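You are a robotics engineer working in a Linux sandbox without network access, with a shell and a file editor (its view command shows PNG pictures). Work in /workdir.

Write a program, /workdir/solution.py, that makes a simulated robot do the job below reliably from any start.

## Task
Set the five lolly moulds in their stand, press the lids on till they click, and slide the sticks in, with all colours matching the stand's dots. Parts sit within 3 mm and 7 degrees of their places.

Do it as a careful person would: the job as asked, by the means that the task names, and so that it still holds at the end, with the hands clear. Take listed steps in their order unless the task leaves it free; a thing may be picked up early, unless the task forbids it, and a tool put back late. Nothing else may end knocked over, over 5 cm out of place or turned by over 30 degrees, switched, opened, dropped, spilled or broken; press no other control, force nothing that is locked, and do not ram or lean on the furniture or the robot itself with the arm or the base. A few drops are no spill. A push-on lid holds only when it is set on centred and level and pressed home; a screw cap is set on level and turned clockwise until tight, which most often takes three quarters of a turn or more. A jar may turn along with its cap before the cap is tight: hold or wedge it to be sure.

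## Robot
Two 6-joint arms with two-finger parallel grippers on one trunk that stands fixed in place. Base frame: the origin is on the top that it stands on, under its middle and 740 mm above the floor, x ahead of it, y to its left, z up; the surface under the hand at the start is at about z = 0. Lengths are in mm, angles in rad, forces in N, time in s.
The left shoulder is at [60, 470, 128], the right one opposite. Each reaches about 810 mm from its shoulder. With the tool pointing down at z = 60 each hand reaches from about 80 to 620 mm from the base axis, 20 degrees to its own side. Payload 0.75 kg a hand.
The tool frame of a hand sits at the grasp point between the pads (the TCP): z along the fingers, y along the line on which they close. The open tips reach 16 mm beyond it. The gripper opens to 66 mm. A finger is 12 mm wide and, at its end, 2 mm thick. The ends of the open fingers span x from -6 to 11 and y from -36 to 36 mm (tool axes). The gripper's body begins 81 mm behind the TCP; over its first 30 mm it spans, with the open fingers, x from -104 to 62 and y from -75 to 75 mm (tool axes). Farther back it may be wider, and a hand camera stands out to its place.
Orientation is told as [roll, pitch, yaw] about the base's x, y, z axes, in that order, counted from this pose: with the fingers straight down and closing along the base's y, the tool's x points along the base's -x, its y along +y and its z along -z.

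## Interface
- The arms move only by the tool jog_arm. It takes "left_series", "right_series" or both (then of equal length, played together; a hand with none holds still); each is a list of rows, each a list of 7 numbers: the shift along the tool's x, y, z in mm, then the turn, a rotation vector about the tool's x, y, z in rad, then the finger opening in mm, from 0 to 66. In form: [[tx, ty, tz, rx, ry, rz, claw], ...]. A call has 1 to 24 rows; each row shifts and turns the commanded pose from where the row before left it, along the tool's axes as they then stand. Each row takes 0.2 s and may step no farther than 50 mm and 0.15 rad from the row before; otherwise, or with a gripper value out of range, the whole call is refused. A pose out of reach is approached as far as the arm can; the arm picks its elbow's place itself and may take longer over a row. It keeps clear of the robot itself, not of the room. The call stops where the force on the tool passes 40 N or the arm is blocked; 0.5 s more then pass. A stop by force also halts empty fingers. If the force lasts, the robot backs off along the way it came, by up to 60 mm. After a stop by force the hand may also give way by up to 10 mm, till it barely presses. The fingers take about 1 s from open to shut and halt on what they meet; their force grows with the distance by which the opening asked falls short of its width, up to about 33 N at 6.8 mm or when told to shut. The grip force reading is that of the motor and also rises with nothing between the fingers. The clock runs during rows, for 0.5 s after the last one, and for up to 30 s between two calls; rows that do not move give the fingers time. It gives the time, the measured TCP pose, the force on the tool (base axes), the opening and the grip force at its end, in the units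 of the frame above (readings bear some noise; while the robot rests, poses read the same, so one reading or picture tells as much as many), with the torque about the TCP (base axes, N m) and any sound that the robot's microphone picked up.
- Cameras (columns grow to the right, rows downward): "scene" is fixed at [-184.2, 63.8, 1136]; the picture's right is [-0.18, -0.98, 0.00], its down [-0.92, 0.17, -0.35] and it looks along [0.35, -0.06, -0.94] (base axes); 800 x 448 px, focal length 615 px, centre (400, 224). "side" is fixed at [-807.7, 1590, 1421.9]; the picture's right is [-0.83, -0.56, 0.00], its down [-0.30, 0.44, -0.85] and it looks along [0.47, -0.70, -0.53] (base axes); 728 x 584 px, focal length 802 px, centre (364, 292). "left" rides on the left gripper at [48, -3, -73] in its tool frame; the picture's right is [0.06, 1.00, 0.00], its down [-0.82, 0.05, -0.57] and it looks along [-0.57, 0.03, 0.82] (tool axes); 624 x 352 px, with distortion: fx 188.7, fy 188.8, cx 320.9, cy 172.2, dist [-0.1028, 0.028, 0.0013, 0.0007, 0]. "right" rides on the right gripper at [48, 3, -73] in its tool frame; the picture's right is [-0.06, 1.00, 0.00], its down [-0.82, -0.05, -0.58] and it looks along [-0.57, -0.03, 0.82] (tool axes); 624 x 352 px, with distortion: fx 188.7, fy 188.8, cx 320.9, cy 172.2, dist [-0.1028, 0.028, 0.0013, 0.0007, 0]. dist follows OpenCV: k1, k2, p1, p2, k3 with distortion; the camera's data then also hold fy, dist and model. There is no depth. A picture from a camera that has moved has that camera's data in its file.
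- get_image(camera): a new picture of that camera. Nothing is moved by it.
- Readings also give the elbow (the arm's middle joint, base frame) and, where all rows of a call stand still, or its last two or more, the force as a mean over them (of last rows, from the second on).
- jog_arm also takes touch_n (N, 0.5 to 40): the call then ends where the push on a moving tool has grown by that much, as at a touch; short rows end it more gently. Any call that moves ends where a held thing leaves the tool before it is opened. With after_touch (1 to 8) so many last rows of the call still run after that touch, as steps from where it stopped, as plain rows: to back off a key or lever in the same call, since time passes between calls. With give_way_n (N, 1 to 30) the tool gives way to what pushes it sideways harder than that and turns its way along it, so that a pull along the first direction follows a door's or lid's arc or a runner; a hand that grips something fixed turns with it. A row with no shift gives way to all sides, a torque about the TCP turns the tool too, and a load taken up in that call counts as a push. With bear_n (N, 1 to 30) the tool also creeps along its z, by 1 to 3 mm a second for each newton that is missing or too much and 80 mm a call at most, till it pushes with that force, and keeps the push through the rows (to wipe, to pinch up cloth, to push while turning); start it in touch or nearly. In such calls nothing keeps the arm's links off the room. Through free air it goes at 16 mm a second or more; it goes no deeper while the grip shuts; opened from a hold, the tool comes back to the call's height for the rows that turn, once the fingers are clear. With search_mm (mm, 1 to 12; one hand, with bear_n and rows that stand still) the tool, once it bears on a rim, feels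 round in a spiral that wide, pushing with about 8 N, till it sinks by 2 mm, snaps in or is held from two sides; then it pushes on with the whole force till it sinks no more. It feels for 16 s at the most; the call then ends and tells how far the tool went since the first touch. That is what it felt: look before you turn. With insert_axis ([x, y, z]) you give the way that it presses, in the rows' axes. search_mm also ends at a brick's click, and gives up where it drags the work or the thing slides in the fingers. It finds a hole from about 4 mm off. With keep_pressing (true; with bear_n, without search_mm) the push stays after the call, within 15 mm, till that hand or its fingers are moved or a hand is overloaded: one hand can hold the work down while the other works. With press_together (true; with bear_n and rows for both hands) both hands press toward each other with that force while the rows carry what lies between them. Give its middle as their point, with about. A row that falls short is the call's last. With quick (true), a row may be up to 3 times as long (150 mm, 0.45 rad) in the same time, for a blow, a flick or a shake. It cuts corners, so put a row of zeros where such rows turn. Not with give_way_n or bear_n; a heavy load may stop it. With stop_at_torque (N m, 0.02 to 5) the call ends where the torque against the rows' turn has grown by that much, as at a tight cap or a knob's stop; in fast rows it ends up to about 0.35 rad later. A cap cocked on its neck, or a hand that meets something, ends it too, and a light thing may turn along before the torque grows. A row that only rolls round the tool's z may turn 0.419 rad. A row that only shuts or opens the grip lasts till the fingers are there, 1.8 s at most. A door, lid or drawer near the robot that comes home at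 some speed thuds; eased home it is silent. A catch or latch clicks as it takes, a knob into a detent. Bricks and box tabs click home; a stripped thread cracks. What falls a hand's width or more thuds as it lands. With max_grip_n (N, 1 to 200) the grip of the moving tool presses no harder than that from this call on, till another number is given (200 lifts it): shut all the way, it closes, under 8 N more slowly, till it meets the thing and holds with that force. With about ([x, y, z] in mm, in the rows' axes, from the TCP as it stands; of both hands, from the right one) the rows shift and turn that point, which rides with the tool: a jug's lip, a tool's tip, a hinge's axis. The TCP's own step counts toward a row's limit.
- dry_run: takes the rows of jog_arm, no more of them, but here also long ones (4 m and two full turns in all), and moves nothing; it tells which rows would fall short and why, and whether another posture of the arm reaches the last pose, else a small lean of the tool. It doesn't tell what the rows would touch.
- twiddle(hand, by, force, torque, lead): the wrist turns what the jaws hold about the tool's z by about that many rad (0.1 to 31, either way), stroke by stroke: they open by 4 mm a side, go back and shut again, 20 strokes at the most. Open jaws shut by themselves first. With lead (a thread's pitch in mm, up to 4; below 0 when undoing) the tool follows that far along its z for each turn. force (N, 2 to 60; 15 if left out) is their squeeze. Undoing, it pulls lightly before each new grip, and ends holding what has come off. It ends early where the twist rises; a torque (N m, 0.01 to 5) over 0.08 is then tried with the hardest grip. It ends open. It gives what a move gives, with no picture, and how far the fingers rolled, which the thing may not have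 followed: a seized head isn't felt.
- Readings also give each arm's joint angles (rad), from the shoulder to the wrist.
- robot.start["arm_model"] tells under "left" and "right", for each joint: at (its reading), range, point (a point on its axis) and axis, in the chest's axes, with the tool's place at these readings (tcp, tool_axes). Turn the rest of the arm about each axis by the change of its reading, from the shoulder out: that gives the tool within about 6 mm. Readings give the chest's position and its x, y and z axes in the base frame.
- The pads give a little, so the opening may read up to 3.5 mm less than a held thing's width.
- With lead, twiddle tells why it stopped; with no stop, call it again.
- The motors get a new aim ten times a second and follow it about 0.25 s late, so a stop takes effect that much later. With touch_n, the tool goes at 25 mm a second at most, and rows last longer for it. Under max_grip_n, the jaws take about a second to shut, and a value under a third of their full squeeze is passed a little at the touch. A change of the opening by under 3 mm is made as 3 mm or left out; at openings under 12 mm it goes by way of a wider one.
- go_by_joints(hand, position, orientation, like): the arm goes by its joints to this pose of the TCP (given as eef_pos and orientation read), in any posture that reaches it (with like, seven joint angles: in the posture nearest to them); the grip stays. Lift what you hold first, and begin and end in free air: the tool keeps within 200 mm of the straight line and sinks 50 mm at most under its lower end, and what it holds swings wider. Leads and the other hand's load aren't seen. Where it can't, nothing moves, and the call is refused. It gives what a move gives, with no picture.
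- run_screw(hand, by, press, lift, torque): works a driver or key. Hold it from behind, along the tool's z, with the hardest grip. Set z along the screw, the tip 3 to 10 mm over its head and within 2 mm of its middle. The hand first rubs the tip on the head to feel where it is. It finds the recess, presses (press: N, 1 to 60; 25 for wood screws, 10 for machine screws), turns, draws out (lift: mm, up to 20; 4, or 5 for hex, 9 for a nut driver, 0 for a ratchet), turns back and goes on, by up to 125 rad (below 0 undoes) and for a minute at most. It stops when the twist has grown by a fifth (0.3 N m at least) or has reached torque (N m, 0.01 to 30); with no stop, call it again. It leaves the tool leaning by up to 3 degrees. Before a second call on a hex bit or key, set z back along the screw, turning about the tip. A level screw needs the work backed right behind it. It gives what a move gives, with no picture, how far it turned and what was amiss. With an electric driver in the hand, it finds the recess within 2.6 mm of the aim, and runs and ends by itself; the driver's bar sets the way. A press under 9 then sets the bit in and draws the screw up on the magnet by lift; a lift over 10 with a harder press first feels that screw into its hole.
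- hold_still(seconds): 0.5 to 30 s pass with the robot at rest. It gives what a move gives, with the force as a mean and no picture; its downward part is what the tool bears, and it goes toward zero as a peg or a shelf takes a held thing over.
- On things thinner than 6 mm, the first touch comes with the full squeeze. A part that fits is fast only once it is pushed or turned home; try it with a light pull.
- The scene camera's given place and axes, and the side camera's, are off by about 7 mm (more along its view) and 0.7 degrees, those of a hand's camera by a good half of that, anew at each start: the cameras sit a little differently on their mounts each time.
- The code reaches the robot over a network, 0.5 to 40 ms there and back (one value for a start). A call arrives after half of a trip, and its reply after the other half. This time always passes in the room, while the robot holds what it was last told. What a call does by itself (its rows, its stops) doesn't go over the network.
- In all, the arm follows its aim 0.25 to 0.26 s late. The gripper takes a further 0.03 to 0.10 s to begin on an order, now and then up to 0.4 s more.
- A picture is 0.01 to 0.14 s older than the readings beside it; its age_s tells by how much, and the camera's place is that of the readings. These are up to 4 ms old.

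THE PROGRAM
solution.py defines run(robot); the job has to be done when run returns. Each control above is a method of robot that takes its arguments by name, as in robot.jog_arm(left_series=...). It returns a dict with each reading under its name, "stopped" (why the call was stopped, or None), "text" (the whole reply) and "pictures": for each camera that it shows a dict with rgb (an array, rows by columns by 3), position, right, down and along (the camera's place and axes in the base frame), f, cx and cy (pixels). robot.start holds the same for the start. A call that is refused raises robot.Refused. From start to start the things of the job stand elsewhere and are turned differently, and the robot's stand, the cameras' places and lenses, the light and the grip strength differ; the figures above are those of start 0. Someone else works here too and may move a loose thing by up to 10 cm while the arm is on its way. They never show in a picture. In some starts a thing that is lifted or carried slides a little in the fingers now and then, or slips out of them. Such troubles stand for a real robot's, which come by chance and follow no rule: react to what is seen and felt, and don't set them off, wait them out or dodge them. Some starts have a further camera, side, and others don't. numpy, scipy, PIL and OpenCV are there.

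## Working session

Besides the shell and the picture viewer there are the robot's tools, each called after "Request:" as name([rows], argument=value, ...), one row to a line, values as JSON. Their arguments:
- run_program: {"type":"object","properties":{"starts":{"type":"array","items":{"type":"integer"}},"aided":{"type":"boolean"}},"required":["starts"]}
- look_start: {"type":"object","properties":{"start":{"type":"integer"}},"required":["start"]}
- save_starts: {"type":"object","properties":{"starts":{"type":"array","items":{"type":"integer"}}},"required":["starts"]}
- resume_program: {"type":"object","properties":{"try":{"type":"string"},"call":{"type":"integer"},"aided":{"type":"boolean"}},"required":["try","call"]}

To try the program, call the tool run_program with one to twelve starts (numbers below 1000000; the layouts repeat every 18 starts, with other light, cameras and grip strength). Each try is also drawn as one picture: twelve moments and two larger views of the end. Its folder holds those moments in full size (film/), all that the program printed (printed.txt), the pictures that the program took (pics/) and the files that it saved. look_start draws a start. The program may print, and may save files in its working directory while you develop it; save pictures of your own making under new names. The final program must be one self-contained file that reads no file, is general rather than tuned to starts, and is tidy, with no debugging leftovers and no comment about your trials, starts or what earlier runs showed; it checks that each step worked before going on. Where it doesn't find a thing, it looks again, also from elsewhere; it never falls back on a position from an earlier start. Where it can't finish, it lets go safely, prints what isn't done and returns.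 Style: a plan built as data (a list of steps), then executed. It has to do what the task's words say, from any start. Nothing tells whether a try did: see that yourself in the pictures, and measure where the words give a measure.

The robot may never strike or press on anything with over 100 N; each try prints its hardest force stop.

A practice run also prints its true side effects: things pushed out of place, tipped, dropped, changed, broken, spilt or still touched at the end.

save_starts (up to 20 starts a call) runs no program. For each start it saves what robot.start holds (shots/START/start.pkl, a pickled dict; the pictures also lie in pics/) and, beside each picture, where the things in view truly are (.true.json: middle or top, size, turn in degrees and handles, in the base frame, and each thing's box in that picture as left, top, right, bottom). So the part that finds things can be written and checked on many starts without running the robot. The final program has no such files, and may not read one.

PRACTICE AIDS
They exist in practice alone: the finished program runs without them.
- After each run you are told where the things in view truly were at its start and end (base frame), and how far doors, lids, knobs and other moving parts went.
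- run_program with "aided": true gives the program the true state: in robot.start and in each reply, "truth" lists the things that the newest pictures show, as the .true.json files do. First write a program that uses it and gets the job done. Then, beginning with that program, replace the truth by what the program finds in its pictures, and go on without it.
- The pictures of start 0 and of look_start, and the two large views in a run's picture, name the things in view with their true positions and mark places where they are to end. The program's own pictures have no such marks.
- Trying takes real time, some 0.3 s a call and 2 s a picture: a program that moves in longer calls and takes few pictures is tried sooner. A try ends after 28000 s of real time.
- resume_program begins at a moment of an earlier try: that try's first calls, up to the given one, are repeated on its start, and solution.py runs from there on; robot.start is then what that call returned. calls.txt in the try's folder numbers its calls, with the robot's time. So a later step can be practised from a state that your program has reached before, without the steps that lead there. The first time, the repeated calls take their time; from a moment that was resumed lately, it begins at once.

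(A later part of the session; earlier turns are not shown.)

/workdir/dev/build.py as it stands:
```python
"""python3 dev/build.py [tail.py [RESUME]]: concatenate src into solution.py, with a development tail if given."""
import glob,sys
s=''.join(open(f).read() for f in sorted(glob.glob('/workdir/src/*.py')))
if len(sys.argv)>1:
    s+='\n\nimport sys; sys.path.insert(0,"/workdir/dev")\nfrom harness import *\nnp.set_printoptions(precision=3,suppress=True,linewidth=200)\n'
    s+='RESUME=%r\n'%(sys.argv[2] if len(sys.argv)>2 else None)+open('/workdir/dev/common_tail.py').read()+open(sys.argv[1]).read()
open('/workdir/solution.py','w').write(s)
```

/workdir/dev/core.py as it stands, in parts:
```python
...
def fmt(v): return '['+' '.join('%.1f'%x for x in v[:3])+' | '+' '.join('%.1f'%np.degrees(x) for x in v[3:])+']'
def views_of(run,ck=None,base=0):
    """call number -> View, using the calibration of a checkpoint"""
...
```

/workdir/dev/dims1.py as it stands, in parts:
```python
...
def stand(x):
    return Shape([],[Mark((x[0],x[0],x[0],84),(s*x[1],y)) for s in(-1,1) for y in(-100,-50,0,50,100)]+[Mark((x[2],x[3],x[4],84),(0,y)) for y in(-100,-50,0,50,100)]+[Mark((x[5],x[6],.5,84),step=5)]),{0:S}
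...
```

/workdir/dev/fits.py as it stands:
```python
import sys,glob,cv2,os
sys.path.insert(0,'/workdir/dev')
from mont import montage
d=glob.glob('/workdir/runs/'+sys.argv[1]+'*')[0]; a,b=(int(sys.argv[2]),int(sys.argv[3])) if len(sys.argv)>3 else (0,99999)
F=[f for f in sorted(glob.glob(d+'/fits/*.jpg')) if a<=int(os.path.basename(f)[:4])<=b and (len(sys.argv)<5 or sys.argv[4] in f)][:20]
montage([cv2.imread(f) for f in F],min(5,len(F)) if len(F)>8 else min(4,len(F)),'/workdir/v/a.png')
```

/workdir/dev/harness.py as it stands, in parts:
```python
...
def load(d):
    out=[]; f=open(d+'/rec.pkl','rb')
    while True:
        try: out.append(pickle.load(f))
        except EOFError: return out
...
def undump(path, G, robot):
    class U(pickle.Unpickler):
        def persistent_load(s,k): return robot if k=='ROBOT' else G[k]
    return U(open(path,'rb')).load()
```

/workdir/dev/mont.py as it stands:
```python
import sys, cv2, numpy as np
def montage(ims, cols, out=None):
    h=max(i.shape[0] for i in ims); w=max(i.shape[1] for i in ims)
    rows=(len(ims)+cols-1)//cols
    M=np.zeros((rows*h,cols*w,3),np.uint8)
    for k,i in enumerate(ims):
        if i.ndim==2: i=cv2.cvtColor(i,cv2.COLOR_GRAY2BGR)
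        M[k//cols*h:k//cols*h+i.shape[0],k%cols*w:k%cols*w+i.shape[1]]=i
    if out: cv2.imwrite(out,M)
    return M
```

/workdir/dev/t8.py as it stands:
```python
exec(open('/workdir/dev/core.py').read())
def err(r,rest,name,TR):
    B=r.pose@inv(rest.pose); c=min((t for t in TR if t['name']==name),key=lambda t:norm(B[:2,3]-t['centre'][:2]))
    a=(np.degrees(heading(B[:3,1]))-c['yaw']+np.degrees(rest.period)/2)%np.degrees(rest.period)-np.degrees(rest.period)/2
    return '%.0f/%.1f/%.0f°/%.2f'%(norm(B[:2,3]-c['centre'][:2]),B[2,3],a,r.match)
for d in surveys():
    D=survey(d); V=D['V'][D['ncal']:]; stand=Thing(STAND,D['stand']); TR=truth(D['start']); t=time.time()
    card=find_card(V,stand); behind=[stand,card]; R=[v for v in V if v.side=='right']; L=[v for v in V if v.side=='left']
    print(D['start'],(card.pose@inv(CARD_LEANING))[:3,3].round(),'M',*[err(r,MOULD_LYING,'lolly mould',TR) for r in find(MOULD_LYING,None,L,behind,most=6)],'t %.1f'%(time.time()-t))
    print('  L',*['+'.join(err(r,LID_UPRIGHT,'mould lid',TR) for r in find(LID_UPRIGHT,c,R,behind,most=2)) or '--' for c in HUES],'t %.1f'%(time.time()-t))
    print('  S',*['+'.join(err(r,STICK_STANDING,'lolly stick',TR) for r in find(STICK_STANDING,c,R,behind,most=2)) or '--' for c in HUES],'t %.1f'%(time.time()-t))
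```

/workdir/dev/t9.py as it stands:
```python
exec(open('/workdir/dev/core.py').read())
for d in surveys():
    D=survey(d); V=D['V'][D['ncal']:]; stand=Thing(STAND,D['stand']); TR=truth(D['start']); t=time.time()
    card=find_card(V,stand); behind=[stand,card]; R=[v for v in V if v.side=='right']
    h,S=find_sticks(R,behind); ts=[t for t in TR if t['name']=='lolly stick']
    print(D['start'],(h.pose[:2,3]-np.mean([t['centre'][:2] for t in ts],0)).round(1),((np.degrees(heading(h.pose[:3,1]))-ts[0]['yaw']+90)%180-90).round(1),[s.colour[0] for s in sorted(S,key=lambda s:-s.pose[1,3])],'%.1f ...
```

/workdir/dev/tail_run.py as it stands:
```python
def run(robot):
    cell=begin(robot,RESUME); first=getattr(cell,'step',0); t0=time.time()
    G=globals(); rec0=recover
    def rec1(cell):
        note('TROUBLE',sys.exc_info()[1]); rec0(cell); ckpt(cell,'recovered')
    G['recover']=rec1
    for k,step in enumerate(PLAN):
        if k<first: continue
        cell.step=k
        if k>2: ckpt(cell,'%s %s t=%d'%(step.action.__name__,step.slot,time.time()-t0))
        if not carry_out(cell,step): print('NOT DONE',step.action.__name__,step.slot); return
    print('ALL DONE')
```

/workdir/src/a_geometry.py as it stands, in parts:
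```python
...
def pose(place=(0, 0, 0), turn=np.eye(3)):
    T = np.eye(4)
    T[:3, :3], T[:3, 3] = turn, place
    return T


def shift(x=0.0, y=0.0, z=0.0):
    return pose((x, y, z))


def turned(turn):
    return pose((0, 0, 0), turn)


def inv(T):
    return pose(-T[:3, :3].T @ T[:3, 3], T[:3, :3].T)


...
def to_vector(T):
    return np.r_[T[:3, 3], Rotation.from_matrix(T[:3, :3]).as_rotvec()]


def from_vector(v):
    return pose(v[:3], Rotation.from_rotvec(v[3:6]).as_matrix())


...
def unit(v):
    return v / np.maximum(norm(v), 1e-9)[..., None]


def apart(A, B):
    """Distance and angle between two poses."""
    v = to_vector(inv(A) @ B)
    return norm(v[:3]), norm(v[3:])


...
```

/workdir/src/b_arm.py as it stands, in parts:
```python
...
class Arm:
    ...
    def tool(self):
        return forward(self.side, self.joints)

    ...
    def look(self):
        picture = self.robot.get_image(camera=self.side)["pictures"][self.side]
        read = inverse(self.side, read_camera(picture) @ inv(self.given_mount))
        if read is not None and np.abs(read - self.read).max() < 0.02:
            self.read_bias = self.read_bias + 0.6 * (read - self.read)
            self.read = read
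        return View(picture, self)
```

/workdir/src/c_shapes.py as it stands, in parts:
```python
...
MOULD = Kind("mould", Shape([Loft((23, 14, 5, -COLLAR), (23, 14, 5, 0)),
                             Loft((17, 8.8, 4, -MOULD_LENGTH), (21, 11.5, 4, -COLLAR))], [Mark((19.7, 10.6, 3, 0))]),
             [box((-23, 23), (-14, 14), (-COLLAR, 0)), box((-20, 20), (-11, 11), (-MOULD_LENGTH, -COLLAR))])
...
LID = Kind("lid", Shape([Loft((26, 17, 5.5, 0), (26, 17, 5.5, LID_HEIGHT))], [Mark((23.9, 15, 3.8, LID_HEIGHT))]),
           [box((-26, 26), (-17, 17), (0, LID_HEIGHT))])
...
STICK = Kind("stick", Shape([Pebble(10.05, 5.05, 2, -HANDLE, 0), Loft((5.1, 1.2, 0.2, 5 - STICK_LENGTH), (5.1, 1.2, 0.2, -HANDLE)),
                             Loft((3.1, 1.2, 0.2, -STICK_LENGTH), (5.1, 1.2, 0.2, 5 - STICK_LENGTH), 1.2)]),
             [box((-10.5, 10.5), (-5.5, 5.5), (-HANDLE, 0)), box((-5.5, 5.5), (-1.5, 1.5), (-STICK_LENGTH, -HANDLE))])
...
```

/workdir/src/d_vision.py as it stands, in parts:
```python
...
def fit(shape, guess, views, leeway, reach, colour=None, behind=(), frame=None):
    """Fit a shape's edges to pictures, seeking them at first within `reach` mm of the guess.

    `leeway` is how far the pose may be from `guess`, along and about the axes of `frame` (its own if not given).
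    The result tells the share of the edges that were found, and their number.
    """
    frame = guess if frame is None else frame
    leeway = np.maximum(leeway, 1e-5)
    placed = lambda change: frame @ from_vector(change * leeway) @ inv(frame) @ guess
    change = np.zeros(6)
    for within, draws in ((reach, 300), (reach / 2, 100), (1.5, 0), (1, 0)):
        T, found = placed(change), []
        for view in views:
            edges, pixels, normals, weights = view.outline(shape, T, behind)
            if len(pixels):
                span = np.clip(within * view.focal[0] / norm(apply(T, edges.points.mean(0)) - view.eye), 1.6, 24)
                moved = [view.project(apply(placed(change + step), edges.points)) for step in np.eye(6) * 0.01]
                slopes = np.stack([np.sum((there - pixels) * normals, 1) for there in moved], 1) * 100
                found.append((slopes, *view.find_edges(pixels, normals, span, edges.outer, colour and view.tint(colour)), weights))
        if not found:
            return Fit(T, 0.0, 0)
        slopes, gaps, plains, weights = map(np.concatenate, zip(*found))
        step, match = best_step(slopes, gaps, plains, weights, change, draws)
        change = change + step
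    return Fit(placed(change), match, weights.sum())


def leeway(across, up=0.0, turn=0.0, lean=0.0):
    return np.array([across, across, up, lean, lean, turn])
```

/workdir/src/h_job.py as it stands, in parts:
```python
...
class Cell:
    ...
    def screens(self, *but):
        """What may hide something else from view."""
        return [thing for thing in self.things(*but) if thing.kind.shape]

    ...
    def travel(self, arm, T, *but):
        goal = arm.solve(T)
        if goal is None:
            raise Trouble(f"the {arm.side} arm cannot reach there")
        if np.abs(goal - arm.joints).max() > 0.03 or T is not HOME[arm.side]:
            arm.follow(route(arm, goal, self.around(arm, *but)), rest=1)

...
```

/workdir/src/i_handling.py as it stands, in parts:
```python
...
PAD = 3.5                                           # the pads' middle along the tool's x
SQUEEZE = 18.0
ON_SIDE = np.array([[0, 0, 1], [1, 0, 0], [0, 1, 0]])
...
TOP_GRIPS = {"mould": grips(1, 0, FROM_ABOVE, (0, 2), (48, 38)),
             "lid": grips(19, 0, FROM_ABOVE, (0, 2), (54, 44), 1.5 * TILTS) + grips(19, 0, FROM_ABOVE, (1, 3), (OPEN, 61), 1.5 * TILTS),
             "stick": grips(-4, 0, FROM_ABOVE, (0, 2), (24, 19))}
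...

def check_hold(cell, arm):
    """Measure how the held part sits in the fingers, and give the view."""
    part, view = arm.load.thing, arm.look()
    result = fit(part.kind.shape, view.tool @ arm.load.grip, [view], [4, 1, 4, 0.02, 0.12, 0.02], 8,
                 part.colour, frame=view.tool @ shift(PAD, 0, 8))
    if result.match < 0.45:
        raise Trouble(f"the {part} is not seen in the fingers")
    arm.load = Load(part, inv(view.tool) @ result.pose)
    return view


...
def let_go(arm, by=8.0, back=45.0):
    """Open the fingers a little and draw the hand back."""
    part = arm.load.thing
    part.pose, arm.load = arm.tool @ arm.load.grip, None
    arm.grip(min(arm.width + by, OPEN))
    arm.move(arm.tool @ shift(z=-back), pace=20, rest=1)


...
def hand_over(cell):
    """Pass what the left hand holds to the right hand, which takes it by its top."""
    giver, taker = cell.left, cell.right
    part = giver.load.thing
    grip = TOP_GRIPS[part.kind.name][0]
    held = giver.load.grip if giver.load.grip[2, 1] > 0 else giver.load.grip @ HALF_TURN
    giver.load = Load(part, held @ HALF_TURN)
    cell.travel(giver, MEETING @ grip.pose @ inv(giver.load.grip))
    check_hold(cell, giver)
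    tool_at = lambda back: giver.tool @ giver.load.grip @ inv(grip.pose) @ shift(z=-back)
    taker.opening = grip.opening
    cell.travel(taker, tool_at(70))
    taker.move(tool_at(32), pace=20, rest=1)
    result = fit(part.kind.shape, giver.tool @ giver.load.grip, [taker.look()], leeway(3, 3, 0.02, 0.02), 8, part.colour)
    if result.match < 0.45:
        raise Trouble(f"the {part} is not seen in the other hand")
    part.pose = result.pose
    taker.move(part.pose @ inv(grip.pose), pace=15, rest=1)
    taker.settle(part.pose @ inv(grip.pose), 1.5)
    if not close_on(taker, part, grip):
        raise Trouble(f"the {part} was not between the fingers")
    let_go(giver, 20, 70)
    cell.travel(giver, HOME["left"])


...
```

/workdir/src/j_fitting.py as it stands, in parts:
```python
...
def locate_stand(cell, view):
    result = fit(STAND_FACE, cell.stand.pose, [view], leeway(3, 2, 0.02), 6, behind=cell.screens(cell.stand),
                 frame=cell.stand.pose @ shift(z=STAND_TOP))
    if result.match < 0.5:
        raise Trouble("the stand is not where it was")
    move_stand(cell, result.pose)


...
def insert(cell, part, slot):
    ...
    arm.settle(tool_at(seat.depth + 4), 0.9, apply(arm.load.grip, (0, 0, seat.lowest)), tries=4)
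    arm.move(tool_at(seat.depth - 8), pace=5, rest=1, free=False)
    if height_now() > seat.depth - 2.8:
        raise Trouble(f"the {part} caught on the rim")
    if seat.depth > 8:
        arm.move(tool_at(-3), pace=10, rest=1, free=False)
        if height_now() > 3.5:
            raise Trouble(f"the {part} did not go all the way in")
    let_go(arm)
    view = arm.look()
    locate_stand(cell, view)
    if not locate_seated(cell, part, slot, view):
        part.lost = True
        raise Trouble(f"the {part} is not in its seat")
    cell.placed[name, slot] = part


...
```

```bash
cd /workdir && cat > dev/u4.py <<'E'
exec(open('/workdir/dev/core.py').read())
rng=np.random.default_rng(1); res={}
for run in ('017_start2','017_start0','017_start10','017_start11'):
    cell,V=views_of(run)
    L=[l.split() for l in open('/workdir/runs/%s/log.txt'%run)]
    for l in L:
        if l[1]=='fit' and l[2] in('hand_over',) and V[int(l[0])].side=='right':
            n=int(l[0]); v=V[n]; g=TOP_GRIPS['mould'][0].pose
            r0=max((fit(MOULD.shape,v.tool@shift(0,y,32)@g,[v],leeway(5,5,.02,.02),12) for y in(-8,-4,0)),key=lambda r:r.match)
            for size in (4,8,12):
              for reach in (8,14):
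                for k in range(4):
                    d=unit(rng.normal(size=3))*size; r=fit(MOULD.shape,r0.pose@from_vector(np.r_[d,rng.normal(size=3)*.015]),[v],leeway(5,5,.02,.02),reach)
                    res.setdefault((size,reach),[]).append((apart(r.pose,r0.pose)[0],r.match))
for k,x in res.items():
    x=np.array(x); bad=x[:,0]>1.5; print(k,len(x),'bad',bad.sum(),'match of bad',np.sort(x[bad,1])[::-1][:8].round(2),'median err',np.median(x[:,0]).round(2))
E
python3 dev/u4.py; python3 dev/t8.py | cut -c1-190; python3 dev/t9.py
```

```text
(4, 8) 72 bad 0 match of bad [] median err 0.06
(4, 14) 72 bad 0 match of bad [] median err 0.07
(8, 8) 72 bad 14 match of bad [0.73 0.72 0.7  0.69 0.67 0.66 0.65 0.63] median err 0.09
(8, 14) 72 bad 1 match of bad [0.64] median err 0.07
(12, 8) 72 bad 47 match of bad [0.74 0.72 0.72 0.7  0.69 0.68 0.67 0.67] median err 4.34
(12, 14) 72 bad 9 match of bad [0.69 0.69 0.68 0.68 0.66 0.64 0.62 0.55] median err 0.11
0 [ 451. -333.    2.] M 8/0.1/-1°/0.81 3/-0.9/-0°/0.77 5/-0.5/-0°/0.75 4/-0.3/-1°/0.73 6/-0.9/-1°/0.68 297/1.4/-97°/0.53 t 3.1
  L 10/-0.1/0°/0.79 9/0.2/-1°/0.84 9/-1.1/-1°/0.81 6/1.5/-1°/0.81 7/1.4/-1°/0.78 t 6.1
  S 12/-1.1/-2°/0.92 11/-0.8/-2°/1.00 12/-0.8/1°/0.88 11/-0.4/-1°/0.98 11/0.3/-1°/0.94+315/0.1/54°/0.58 t 8.8
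1 [ 479. -204.    1.] M 7/-0.3/0°/0.80 7/-0.7/0°/0.80 6/-1.7/1°/0.76 7/-0.6/0°/0.75 7/-0.7/0°/0.73 t 3.1
  L 6/-1.1/-0°/0.72 5/-0.7/0°/0.77 6/-0.8/-0°/0.73 4/-1.9/-0°/0.85 5/-2.2/0°/0.76 t 5.8
  S 4/-0.9/-1°/0.85 4/-0.6/0°/0.95 5/-1.2/-0°/0.84 5/-0.2/0°/0.95 5/-0.5/-0°/0.96 t 8.2
2 [ 473. -244.   -1.] M 3/1.7/0°/0.85 4/0.5/-0°/0.85 3/1.9/-0°/0.84 3/1.9/-0°/0.82 3/1.2/0°/0.76 t 3.1
  L 2/-1.6/-0°/0.63 3/-2.6/-1°/0.66 5/-4.3/1°/0.62 6/-5.1/1°/0.68 1/-1.7/-0°/0.66 t 5.8
  S 4/0.2/-2°/0.72 -- 3/-0.3/-0°/0.75 2/1.4/2°/0.75 3/1.6/-10°/0.59 t 8.2
3 [ 480. -151.    2.] M 3/-2.7/1°/0.82 6/-2.4/0°/0.81 2/-1.1/1°/0.80 4/-2.6/2°/0.77 4/-2.4/0°/0.74 t 3.1
  L 7/-1.5/1°/0.81 4/-2.6/1°/0.68 4/-0.6/0°/0.74 6/-2.9/0°/0.74 2/1.1/0°/0.70 t 5.6
  S 5/0.1/1°/0.97 4/-1.0/0°/1.00 5/-0.2/0°/0.97 5/-0.8/1°/0.82 3/-1.0/-1°/0.81+348/0.3/29°/0.52 t 7.8
4 [ 549. -166.    0.] M 1/-2.9/-0°/0.80 1/-0.7/-0°/0.78 1/-2.4/-0°/0.74 2/-1.5/0°/0.73 1/-2.5/0°/0.71 t 2.3
  L 0/-1.6/1°/0.68 5/0.0/-0°/0.64 4/-1.4/-1°/0.81 1/-0.5/-0°/0.73 3/-0.4/-0°/0.76 t 4.7
  S 2/1.0/-2°/0.84+309/0.1/-42°/0.53 1/-0.0/2°/0.96+293/0.4/-47°/0.63 1/0.7/-1°/0.76+271/-0.6/-44°/0.54 2/1.8/1°/0.78 1/0.4/0°/0.85+147/0.2/-38°/0.52 t 6.8
5 [ 516. -168.    1.] M 7/0.4/-0°/0.79 6/-0.9/0°/0.78 7/0.2/0°/0.73 7/-0.9/1°/0.70 7/0.1/1°/0.60 t 2.7
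  L 4/-0.6/-1°/0.76 5/-1.7/1°/0.77+500/-1.0/74°/0.52 4/-0.5/-1°/0.77 3/0.8/1°/0.75 4/-0.5/0°/0.72 t 5.2
  S 4/0.1/-6°/0.81 6/1.2/-47°/0.59 4/0.3/1°/0.85 5/2.1/3°/0.88 5/3.2/-0°/0.83 t 7.4
6 [ 536. -246.    1.] M 5/-2.5/-1°/0.79 6/-2.4/-1°/0.75 4/-2.8/-1°/0.70 5/-2.6/0°/0.65 6/-3.5/-1°/0.64 t 2.4
  L 6/-0.9/-1°/0.79 8/-2.3/-1°/0.84+437/-0.5/81°/0.54 5/-0.3/-1°/0.88 8/-0.5/0°/0.83 9/-1.0/-0°/0.79 t 4.8
  S 9/-1.8/-2°/0.92 9/-1.2/-1°/0.93 9/-2.3/-2°/0.88 9/-1.5/-2°/0.88 9/-1.5/1°/0.94 t 7.0
7 [ 485. -166.    2.] M 6/-1.1/-1°/0.83 4/-2.2/0°/0.81 4/-0.7/-0°/0.81 4/-0.7/-0°/0.74 5/-1.9/-0°/0.72 t 2.8
  L 5/0.3/1°/0.73 5/0.1/0°/0.84 4/0.7/-0°/0.76 4/-0.8/-0°/0.81 5/-1.4/-0°/0.77 t 5.3
  S 5/0.5/-1°/0.98 5/0.1/2°/0.96 5/0.5/-3°/0.95 5/0.2/-1°/0.88 5/0.5/-1°/0.83 t 7.5
8 [ 489. -155.    2.] M 5/-1.2/0°/0.83 2/-0.9/0°/0.74 7/-0.2/0°/0.72 3/-0.9/0°/0.71 4/-1.4/0°/0.70 t 2.9
  L 4/-0.2/1°/0.77 4/-0.7/-0°/0.87 5/-0.5/1°/0.82 4/-0.3/-0°/0.88 4/-0.4/-0°/0.83 t 5.5
  S 5/0.4/-2°/0.91 5/-0.0/-24°/0.75 6/0.3/0°/0.88+255/-0.0/-9°/0.50 6/0.5/-2°/0.95 6/0.9/1°/0.93 t 7.7
9 [ 491. -141.    1.] M 4/0.9/-0°/0.80 5/-0.2/1°/0.80 3/-0.6/1°/0.76 4/-0.1/0°/0.72 3/-0.5/0°/0.71 101/-2.2/-19°/0.53 t 2.5
  L 3/0.1/0°/0.80 3/0.2/1°/0.79 4/-0.3/-0°/0.77 3/-1.7/0°/0.89 3/-0.2/1°/0.85 t 5.1
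  S 4/0.1/0°/0.96 4/-0.1/1°/0.85+129/-0.3/-33°/0.61 3/-0.1/2°/0.99 3/0.0/-1°/0.96 4/0.2/0°/0.93 t 7.3
0 [-9.8 -6.7] -0.9 ['o', 'b', 'g', 'r', 'y'] 3.9
1 [-4.5 -0. ] 0.3 ['o', 'b', 'g', 'r', 'y'] 3.7
2 [ 1.3 -2.7] -0.6 ['o', 'b', 'g', 'r', 'y'] 3.7
3 [2.5 3.5] 1.3 ['o', 'b', 'g', 'r', 'y'] 3.6
4 [-1.   0.5] 0.1 ['o', 'b', 'g', 'r', 'y'] 2.8
5 [ 4.7 -0.8] -1.2 ['o', 'b', 'g', 'r', 'y'] 3.3
6 [-2.8 -8.5] -0.6 ['o', 'b', 'g', 'r', 'y'] 3.4
7 [-5.5 -0. ] -0.6 ['o', 'b', 'g', 'r', 'y'] 3.8
8 [1.8 5.2] 0.5 ['o', 'b', 'g', 'r', 'y'] 3.7
9 [-1.7  3.2] 0.1 ['o', 'b', 'g', 'r', 'y'] 3.2
```

```bash
cd /workdir && grep -n -A14 "slide_stick 0" runs/017_start0/log.txt | cut -c1-160; n=$(grep -A14 "slide_stick 0" runs/017_start0/log.txt | head -1 | cut -d' ' -f1); python3 dev/fits.py 017_start0 $((n-24)) $((n+22))
```

```text
162:338 == ckpt slide_stick 0 t=460
163-340 fit locate red m 1.00 n 65 [-1.2 -1.4 0.2 | 0.2 -0.0 -0.4] at [ 361.1 -514.5  109.2]
164-342 fit locate red m 1.00 n 146 [-0.1 -0.1 0.2 | -0.0 -0.2 -0.2] at [ 360.9 -514.6  109.4]
165-343 settle right 0 [-0.2 -0.6 -1.8 | 0.1 -0.2 0.2]
166-344 grip right 0 {'max_grip_n': 18.0} -> 10.1 17.2 None
167-347 fit check_hold red m 0.98 n 97 [-0.4 -1.2 0.8 | -0.6 -0.4 -0.1] at [ 346.  -121.7  243.2]
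168-347 fit locate_stand None m 0.99 n 249 [0.9 0.3 -0.8 | -0.0 0.0 0.2] at [ 300.5 -221.8   -0.4]
169-347 fit locate_seated red m 0.58 n 154 [0.1 -0.3 -0.2 | 0.0 0.0 -0.4] at [ 302.3 -121.4   93.9]
170-353 settle right 4 [-0.0 -0.3 -1.1 | -0.0 -0.2 -0.1]
171-356 grip right 18.1 {} -> 18.0 0.0 None
172-358 fit locate_stand None m 0.98 n 194 [-0.0 0.0 0.2 | 0.0 -0.0 -0.0] at [ 300.5 -221.8   -0.2]
173-358 fit locate_seated red m 0.49 n 58 [0.3 0.3 0.1 | 0.1 -0.0 0.2] at [ 302.7 -121.   148.4]
174-358 TROUBLE the red stick is not in its seat
175-360 == ckpt recovered
176-380 TROUBLE there is no way to grip the red stick
```

View /workdir/v/a.png

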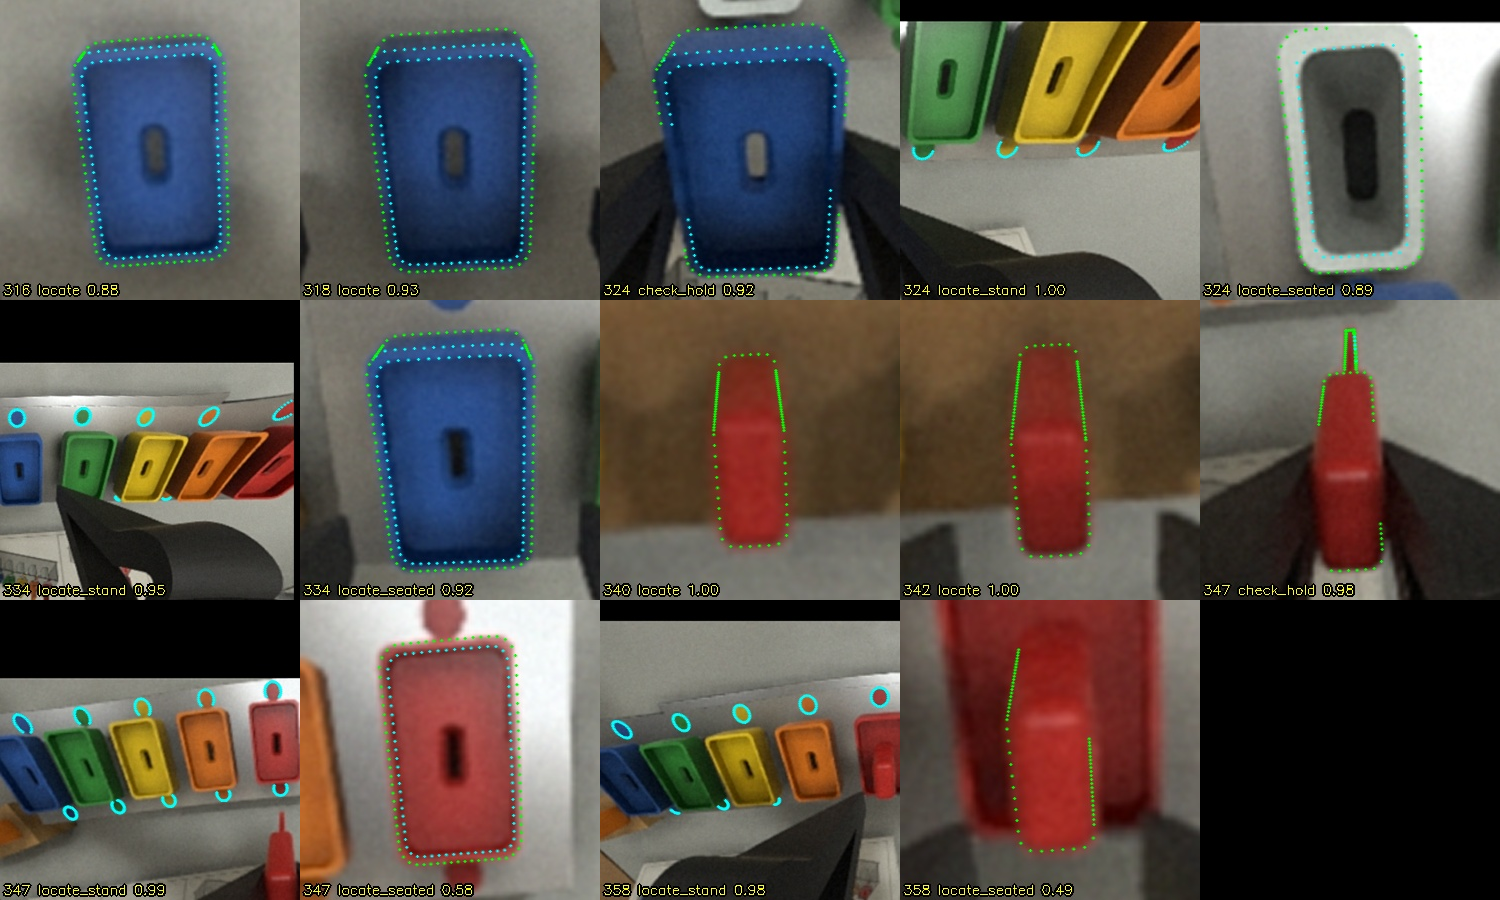

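```bash
cd /workdir && python3 - <<'E'
s=open('src/d_vision.py').read()
s=s.replace("((reach, 300), (reach / 2, 100), (1.5, 0), (1, 0))","((reach, 400), (0.7 * reach, 300), (2, 0), (1, 0))")
open('src/d_vision.py','w').write(s)
s=open('src/i_handling.py').read()
s=s.replace('''def check_hold(cell, arm):
    """Measure how the held part sits in the fingers, and give the view."""
    part, view = arm.load.thing, arm.look()
    result = fit(part.kind.shape, view.tool @ arm.load.grip, [view], [4, 1, 4, 0.02, 0.12, 0.02], 8,
                 part.colour, frame=view.tool @ shift(PAD, 0, 8))
    if result.match < 0.45:''','''def squared(grip):
    """The pose in the tool's frame that a part takes as the pads square it up and centre it."""
    across = grip[:3, np.abs(grip[1, :3]).argmax()]
    turn = Rotation.from_rotvec(np.cross(across * np.sign(across[1]), (0, 1, 0))).as_matrix()
    grip = PADS @ turned(turn) @ inv(PADS) @ grip
    return shift(y=-grip[1, 3]) @ grip


def check_hold(cell, arm):
    """Measure how the held part sits in the fingers, and give the view."""
    part, view = arm.load.thing, arm.look()
    result = fit(part.kind.shape, view.tool @ squared(arm.load.grip), [view], [4, 1.5, 4, 0.015, 0.12, 0.015], 12,
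                 part.colour, frame=view.tool @ PADS)
    if result.match < 0.55:''')
s=s.replace("SQUEEZE = 18.0","PADS = shift(PAD, 0, 8)\nSQUEEZE = 18.0")
s=s.replace("leeway(3, 3, 0.02, 0.02), 8, part.colour)\n    if result.match < 0.45:","leeway(5, 5, 0.02, 0.02), 16, part.colour)\n    if result.match < 0.55:")
open('src/i_handling.py','w').write(s)
s=open('src/j_fitting.py').read()
s=s.replace("""    let_go(arm)
    view = arm.look()
""","""    let_go(arm)
    if part.kind is STICK:      # from straight above, its outline is lost against its lid
        cell.travel(arm, pose(cell.stand.pose[:3, 1] * (-70 if slot < 2 else 70)) @ arm.tool)
    view = arm.look()
""")
open('src/j_fitting.py','w').write(s)
E
sed -i 's/for reach in (8,14)/for reach in (16,)/' dev/u4.py; python3 dev/u4.py
cat > dev/u5.py <<'E'
exec(open('/workdir/dev/core.py').read())
_,V=views_of('017_start0'); cell=undump('/workdir/runs/017_start0/ck/338.pkl',globals(),None)
for n in (324,334,347,358):
    v=V[n]; locate_stand(cell,v)
    for slot in range(5):
        p=cell.placed['lid',slot]
        print(n,slot,*['%s %.2f %d %s'%(c,r.match,r.count,fmt(to_vector(inv(p.pose)@r.pose))) for c in (p.colour,None) for r in [fit(LID.shape,p.pose,[v],leeway(1.5,1,.03,.01),4,c,cell.screens(p))]])
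E
python3 dev/u5.py
```

```text
(4, 16) 72 bad 0 match of bad [] median err 0.05
(8, 16) 72 bad 0 match of bad [] median err 0.08
(12, 16) 72 bad 7 match of bad [0.71 0.68 0.68 0.68 0.66 0.61 0.6 ] median err 0.11
324 0 red 1.00 2 [-0.3 0.0 -0.0 | -0.0 -0.0 -0.1] None 1.00 2 [-0.3 0.0 -0.0 | -0.0 -0.0 -0.1]
324 1 orange 0.95 84 [-0.5 -0.3 -0.1 | 0.2 0.1 -0.2] None 0.96 84 [-0.6 -0.3 -0.1 | 0.2 0.1 -0.2]
324 2 yellow 0.95 138 [-0.4 -0.1 -0.3 | 0.4 0.1 -0.0] None 0.96 138 [-0.4 -0.1 -0.3 | 0.4 0.1 -0.0]
324 3 green 0.94 142 [-0.2 -0.0 -0.2 | 0.2 0.0 0.1] None 0.99 142 [-0.1 0.1 -0.4 | 0.4 -0.0 0.0]
324 4 blue 0.16 117 [-0.5 -1.6 -0.1 | 0.1 -0.0 -0.5] None 0.48 116 [-0.3 3.1 -0.3 | -0.1 -0.0 -0.6]
334 0 red 0.84 60 [-0.2 -0.4 -0.5 | 0.1 -0.1 0.4] None 0.83 61 [-0.2 -0.4 -0.5 | 0.1 -0.1 0.4]
334 1 orange 0.89 170 [-0.7 -0.5 0.1 | 0.2 -0.1 0.1] None 0.91 170 [-0.7 -0.6 0.2 | 0.2 -0.1 0.1]
334 2 yellow 0.94 208 [-0.6 -0.4 0.1 | 0.3 -0.1 0.1] None 0.94 208 [-0.6 -0.4 0.1 | 0.3 -0.1 0.1]
334 3 green 0.92 144 [-0.2 -0.2 0.2 | 0.2 -0.1 0.2] None 0.98 144 [-0.2 -0.1 -0.0 | 0.4 -0.1 0.2]
334 4 blue 0.93 182 [0.0 -0.1 0.8 | 0.0 -0.0 0.0] None 0.93 182 [0.0 -0.1 0.8 | 0.1 -0.0 0.0]
347 0 red 0.67 154 [0.2 0.4 -0.4 | -0.1 0.0 0.3] None 0.72 154 [0.1 0.4 -0.3 | -0.1 0.0 -0.1]
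347 1 orange 0.91 186 [-0.3 0.3 0.8 | -0.3 0.0 -0.1] None 0.95 186 [-0.3 0.3 0.8 | -0.3 -0.0 -0.1]
347 2 yellow 0.93 193 [-0.2 0.5 0.5 | -0.3 -0.1 0.0] None 0.94 193 [-0.2 0.5 0.5 | -0.2 -0.1 0.0]
347 3 green 0.92 197 [0.2 0.3 0.2 | -0.3 -0.0 -0.1] None 0.92 197 [0.2 0.3 0.2 | -0.3 -0.0 -0.0]
347 4 blue 0.88 175 [-0.3 -0.3 -0.2 | -0.2 -0.1 0.1] None 0.87 175 [-0.3 -0.2 -0.2 | -0.2 -0.1 0.2]
358 0 red 0.65 163 [-0.3 0.1 0.1 | 0.1 -0.3 0.5] None 0.64 163 [-0.3 0.1 -0.0 | 0.0 -0.3 0.6]
358 1 orange 0.84 205 [-0.5 0.4 0.2 | -0.3 -0.2 -0.0] None 0.84 205 [-0.5 0.3 0.2 | -0.3 -0.2 -0.1]
358 2 yellow 0.98 208 [-0.4 0.4 0.1 | -0.2 -0.3 0.1] None 0.97 208 [-0.4 0.4 0.0 | -0.2 -0.3 0.1]
358 3 green 0.86 187 [-0.2 0.7 0.2 | -0.1 -0.2 0.2] None 0.87 187 [-0.2 0.9 0.3 | -0.0 -0.3 0.2]
358 4 blue 0.81 182 [-0.3 0.4 0.2 | -0.2 -0.4 0.4] None 0.81 182 [-0.3 0.3 0.2 | -0.2 -0.4 0.4]
```

```bash
cd /workdir && python3 dev/build.py dev/tail_run.py && python3 -c "import ast;ast.parse(open('solution.py').read())"
```

```text
(no output)
```

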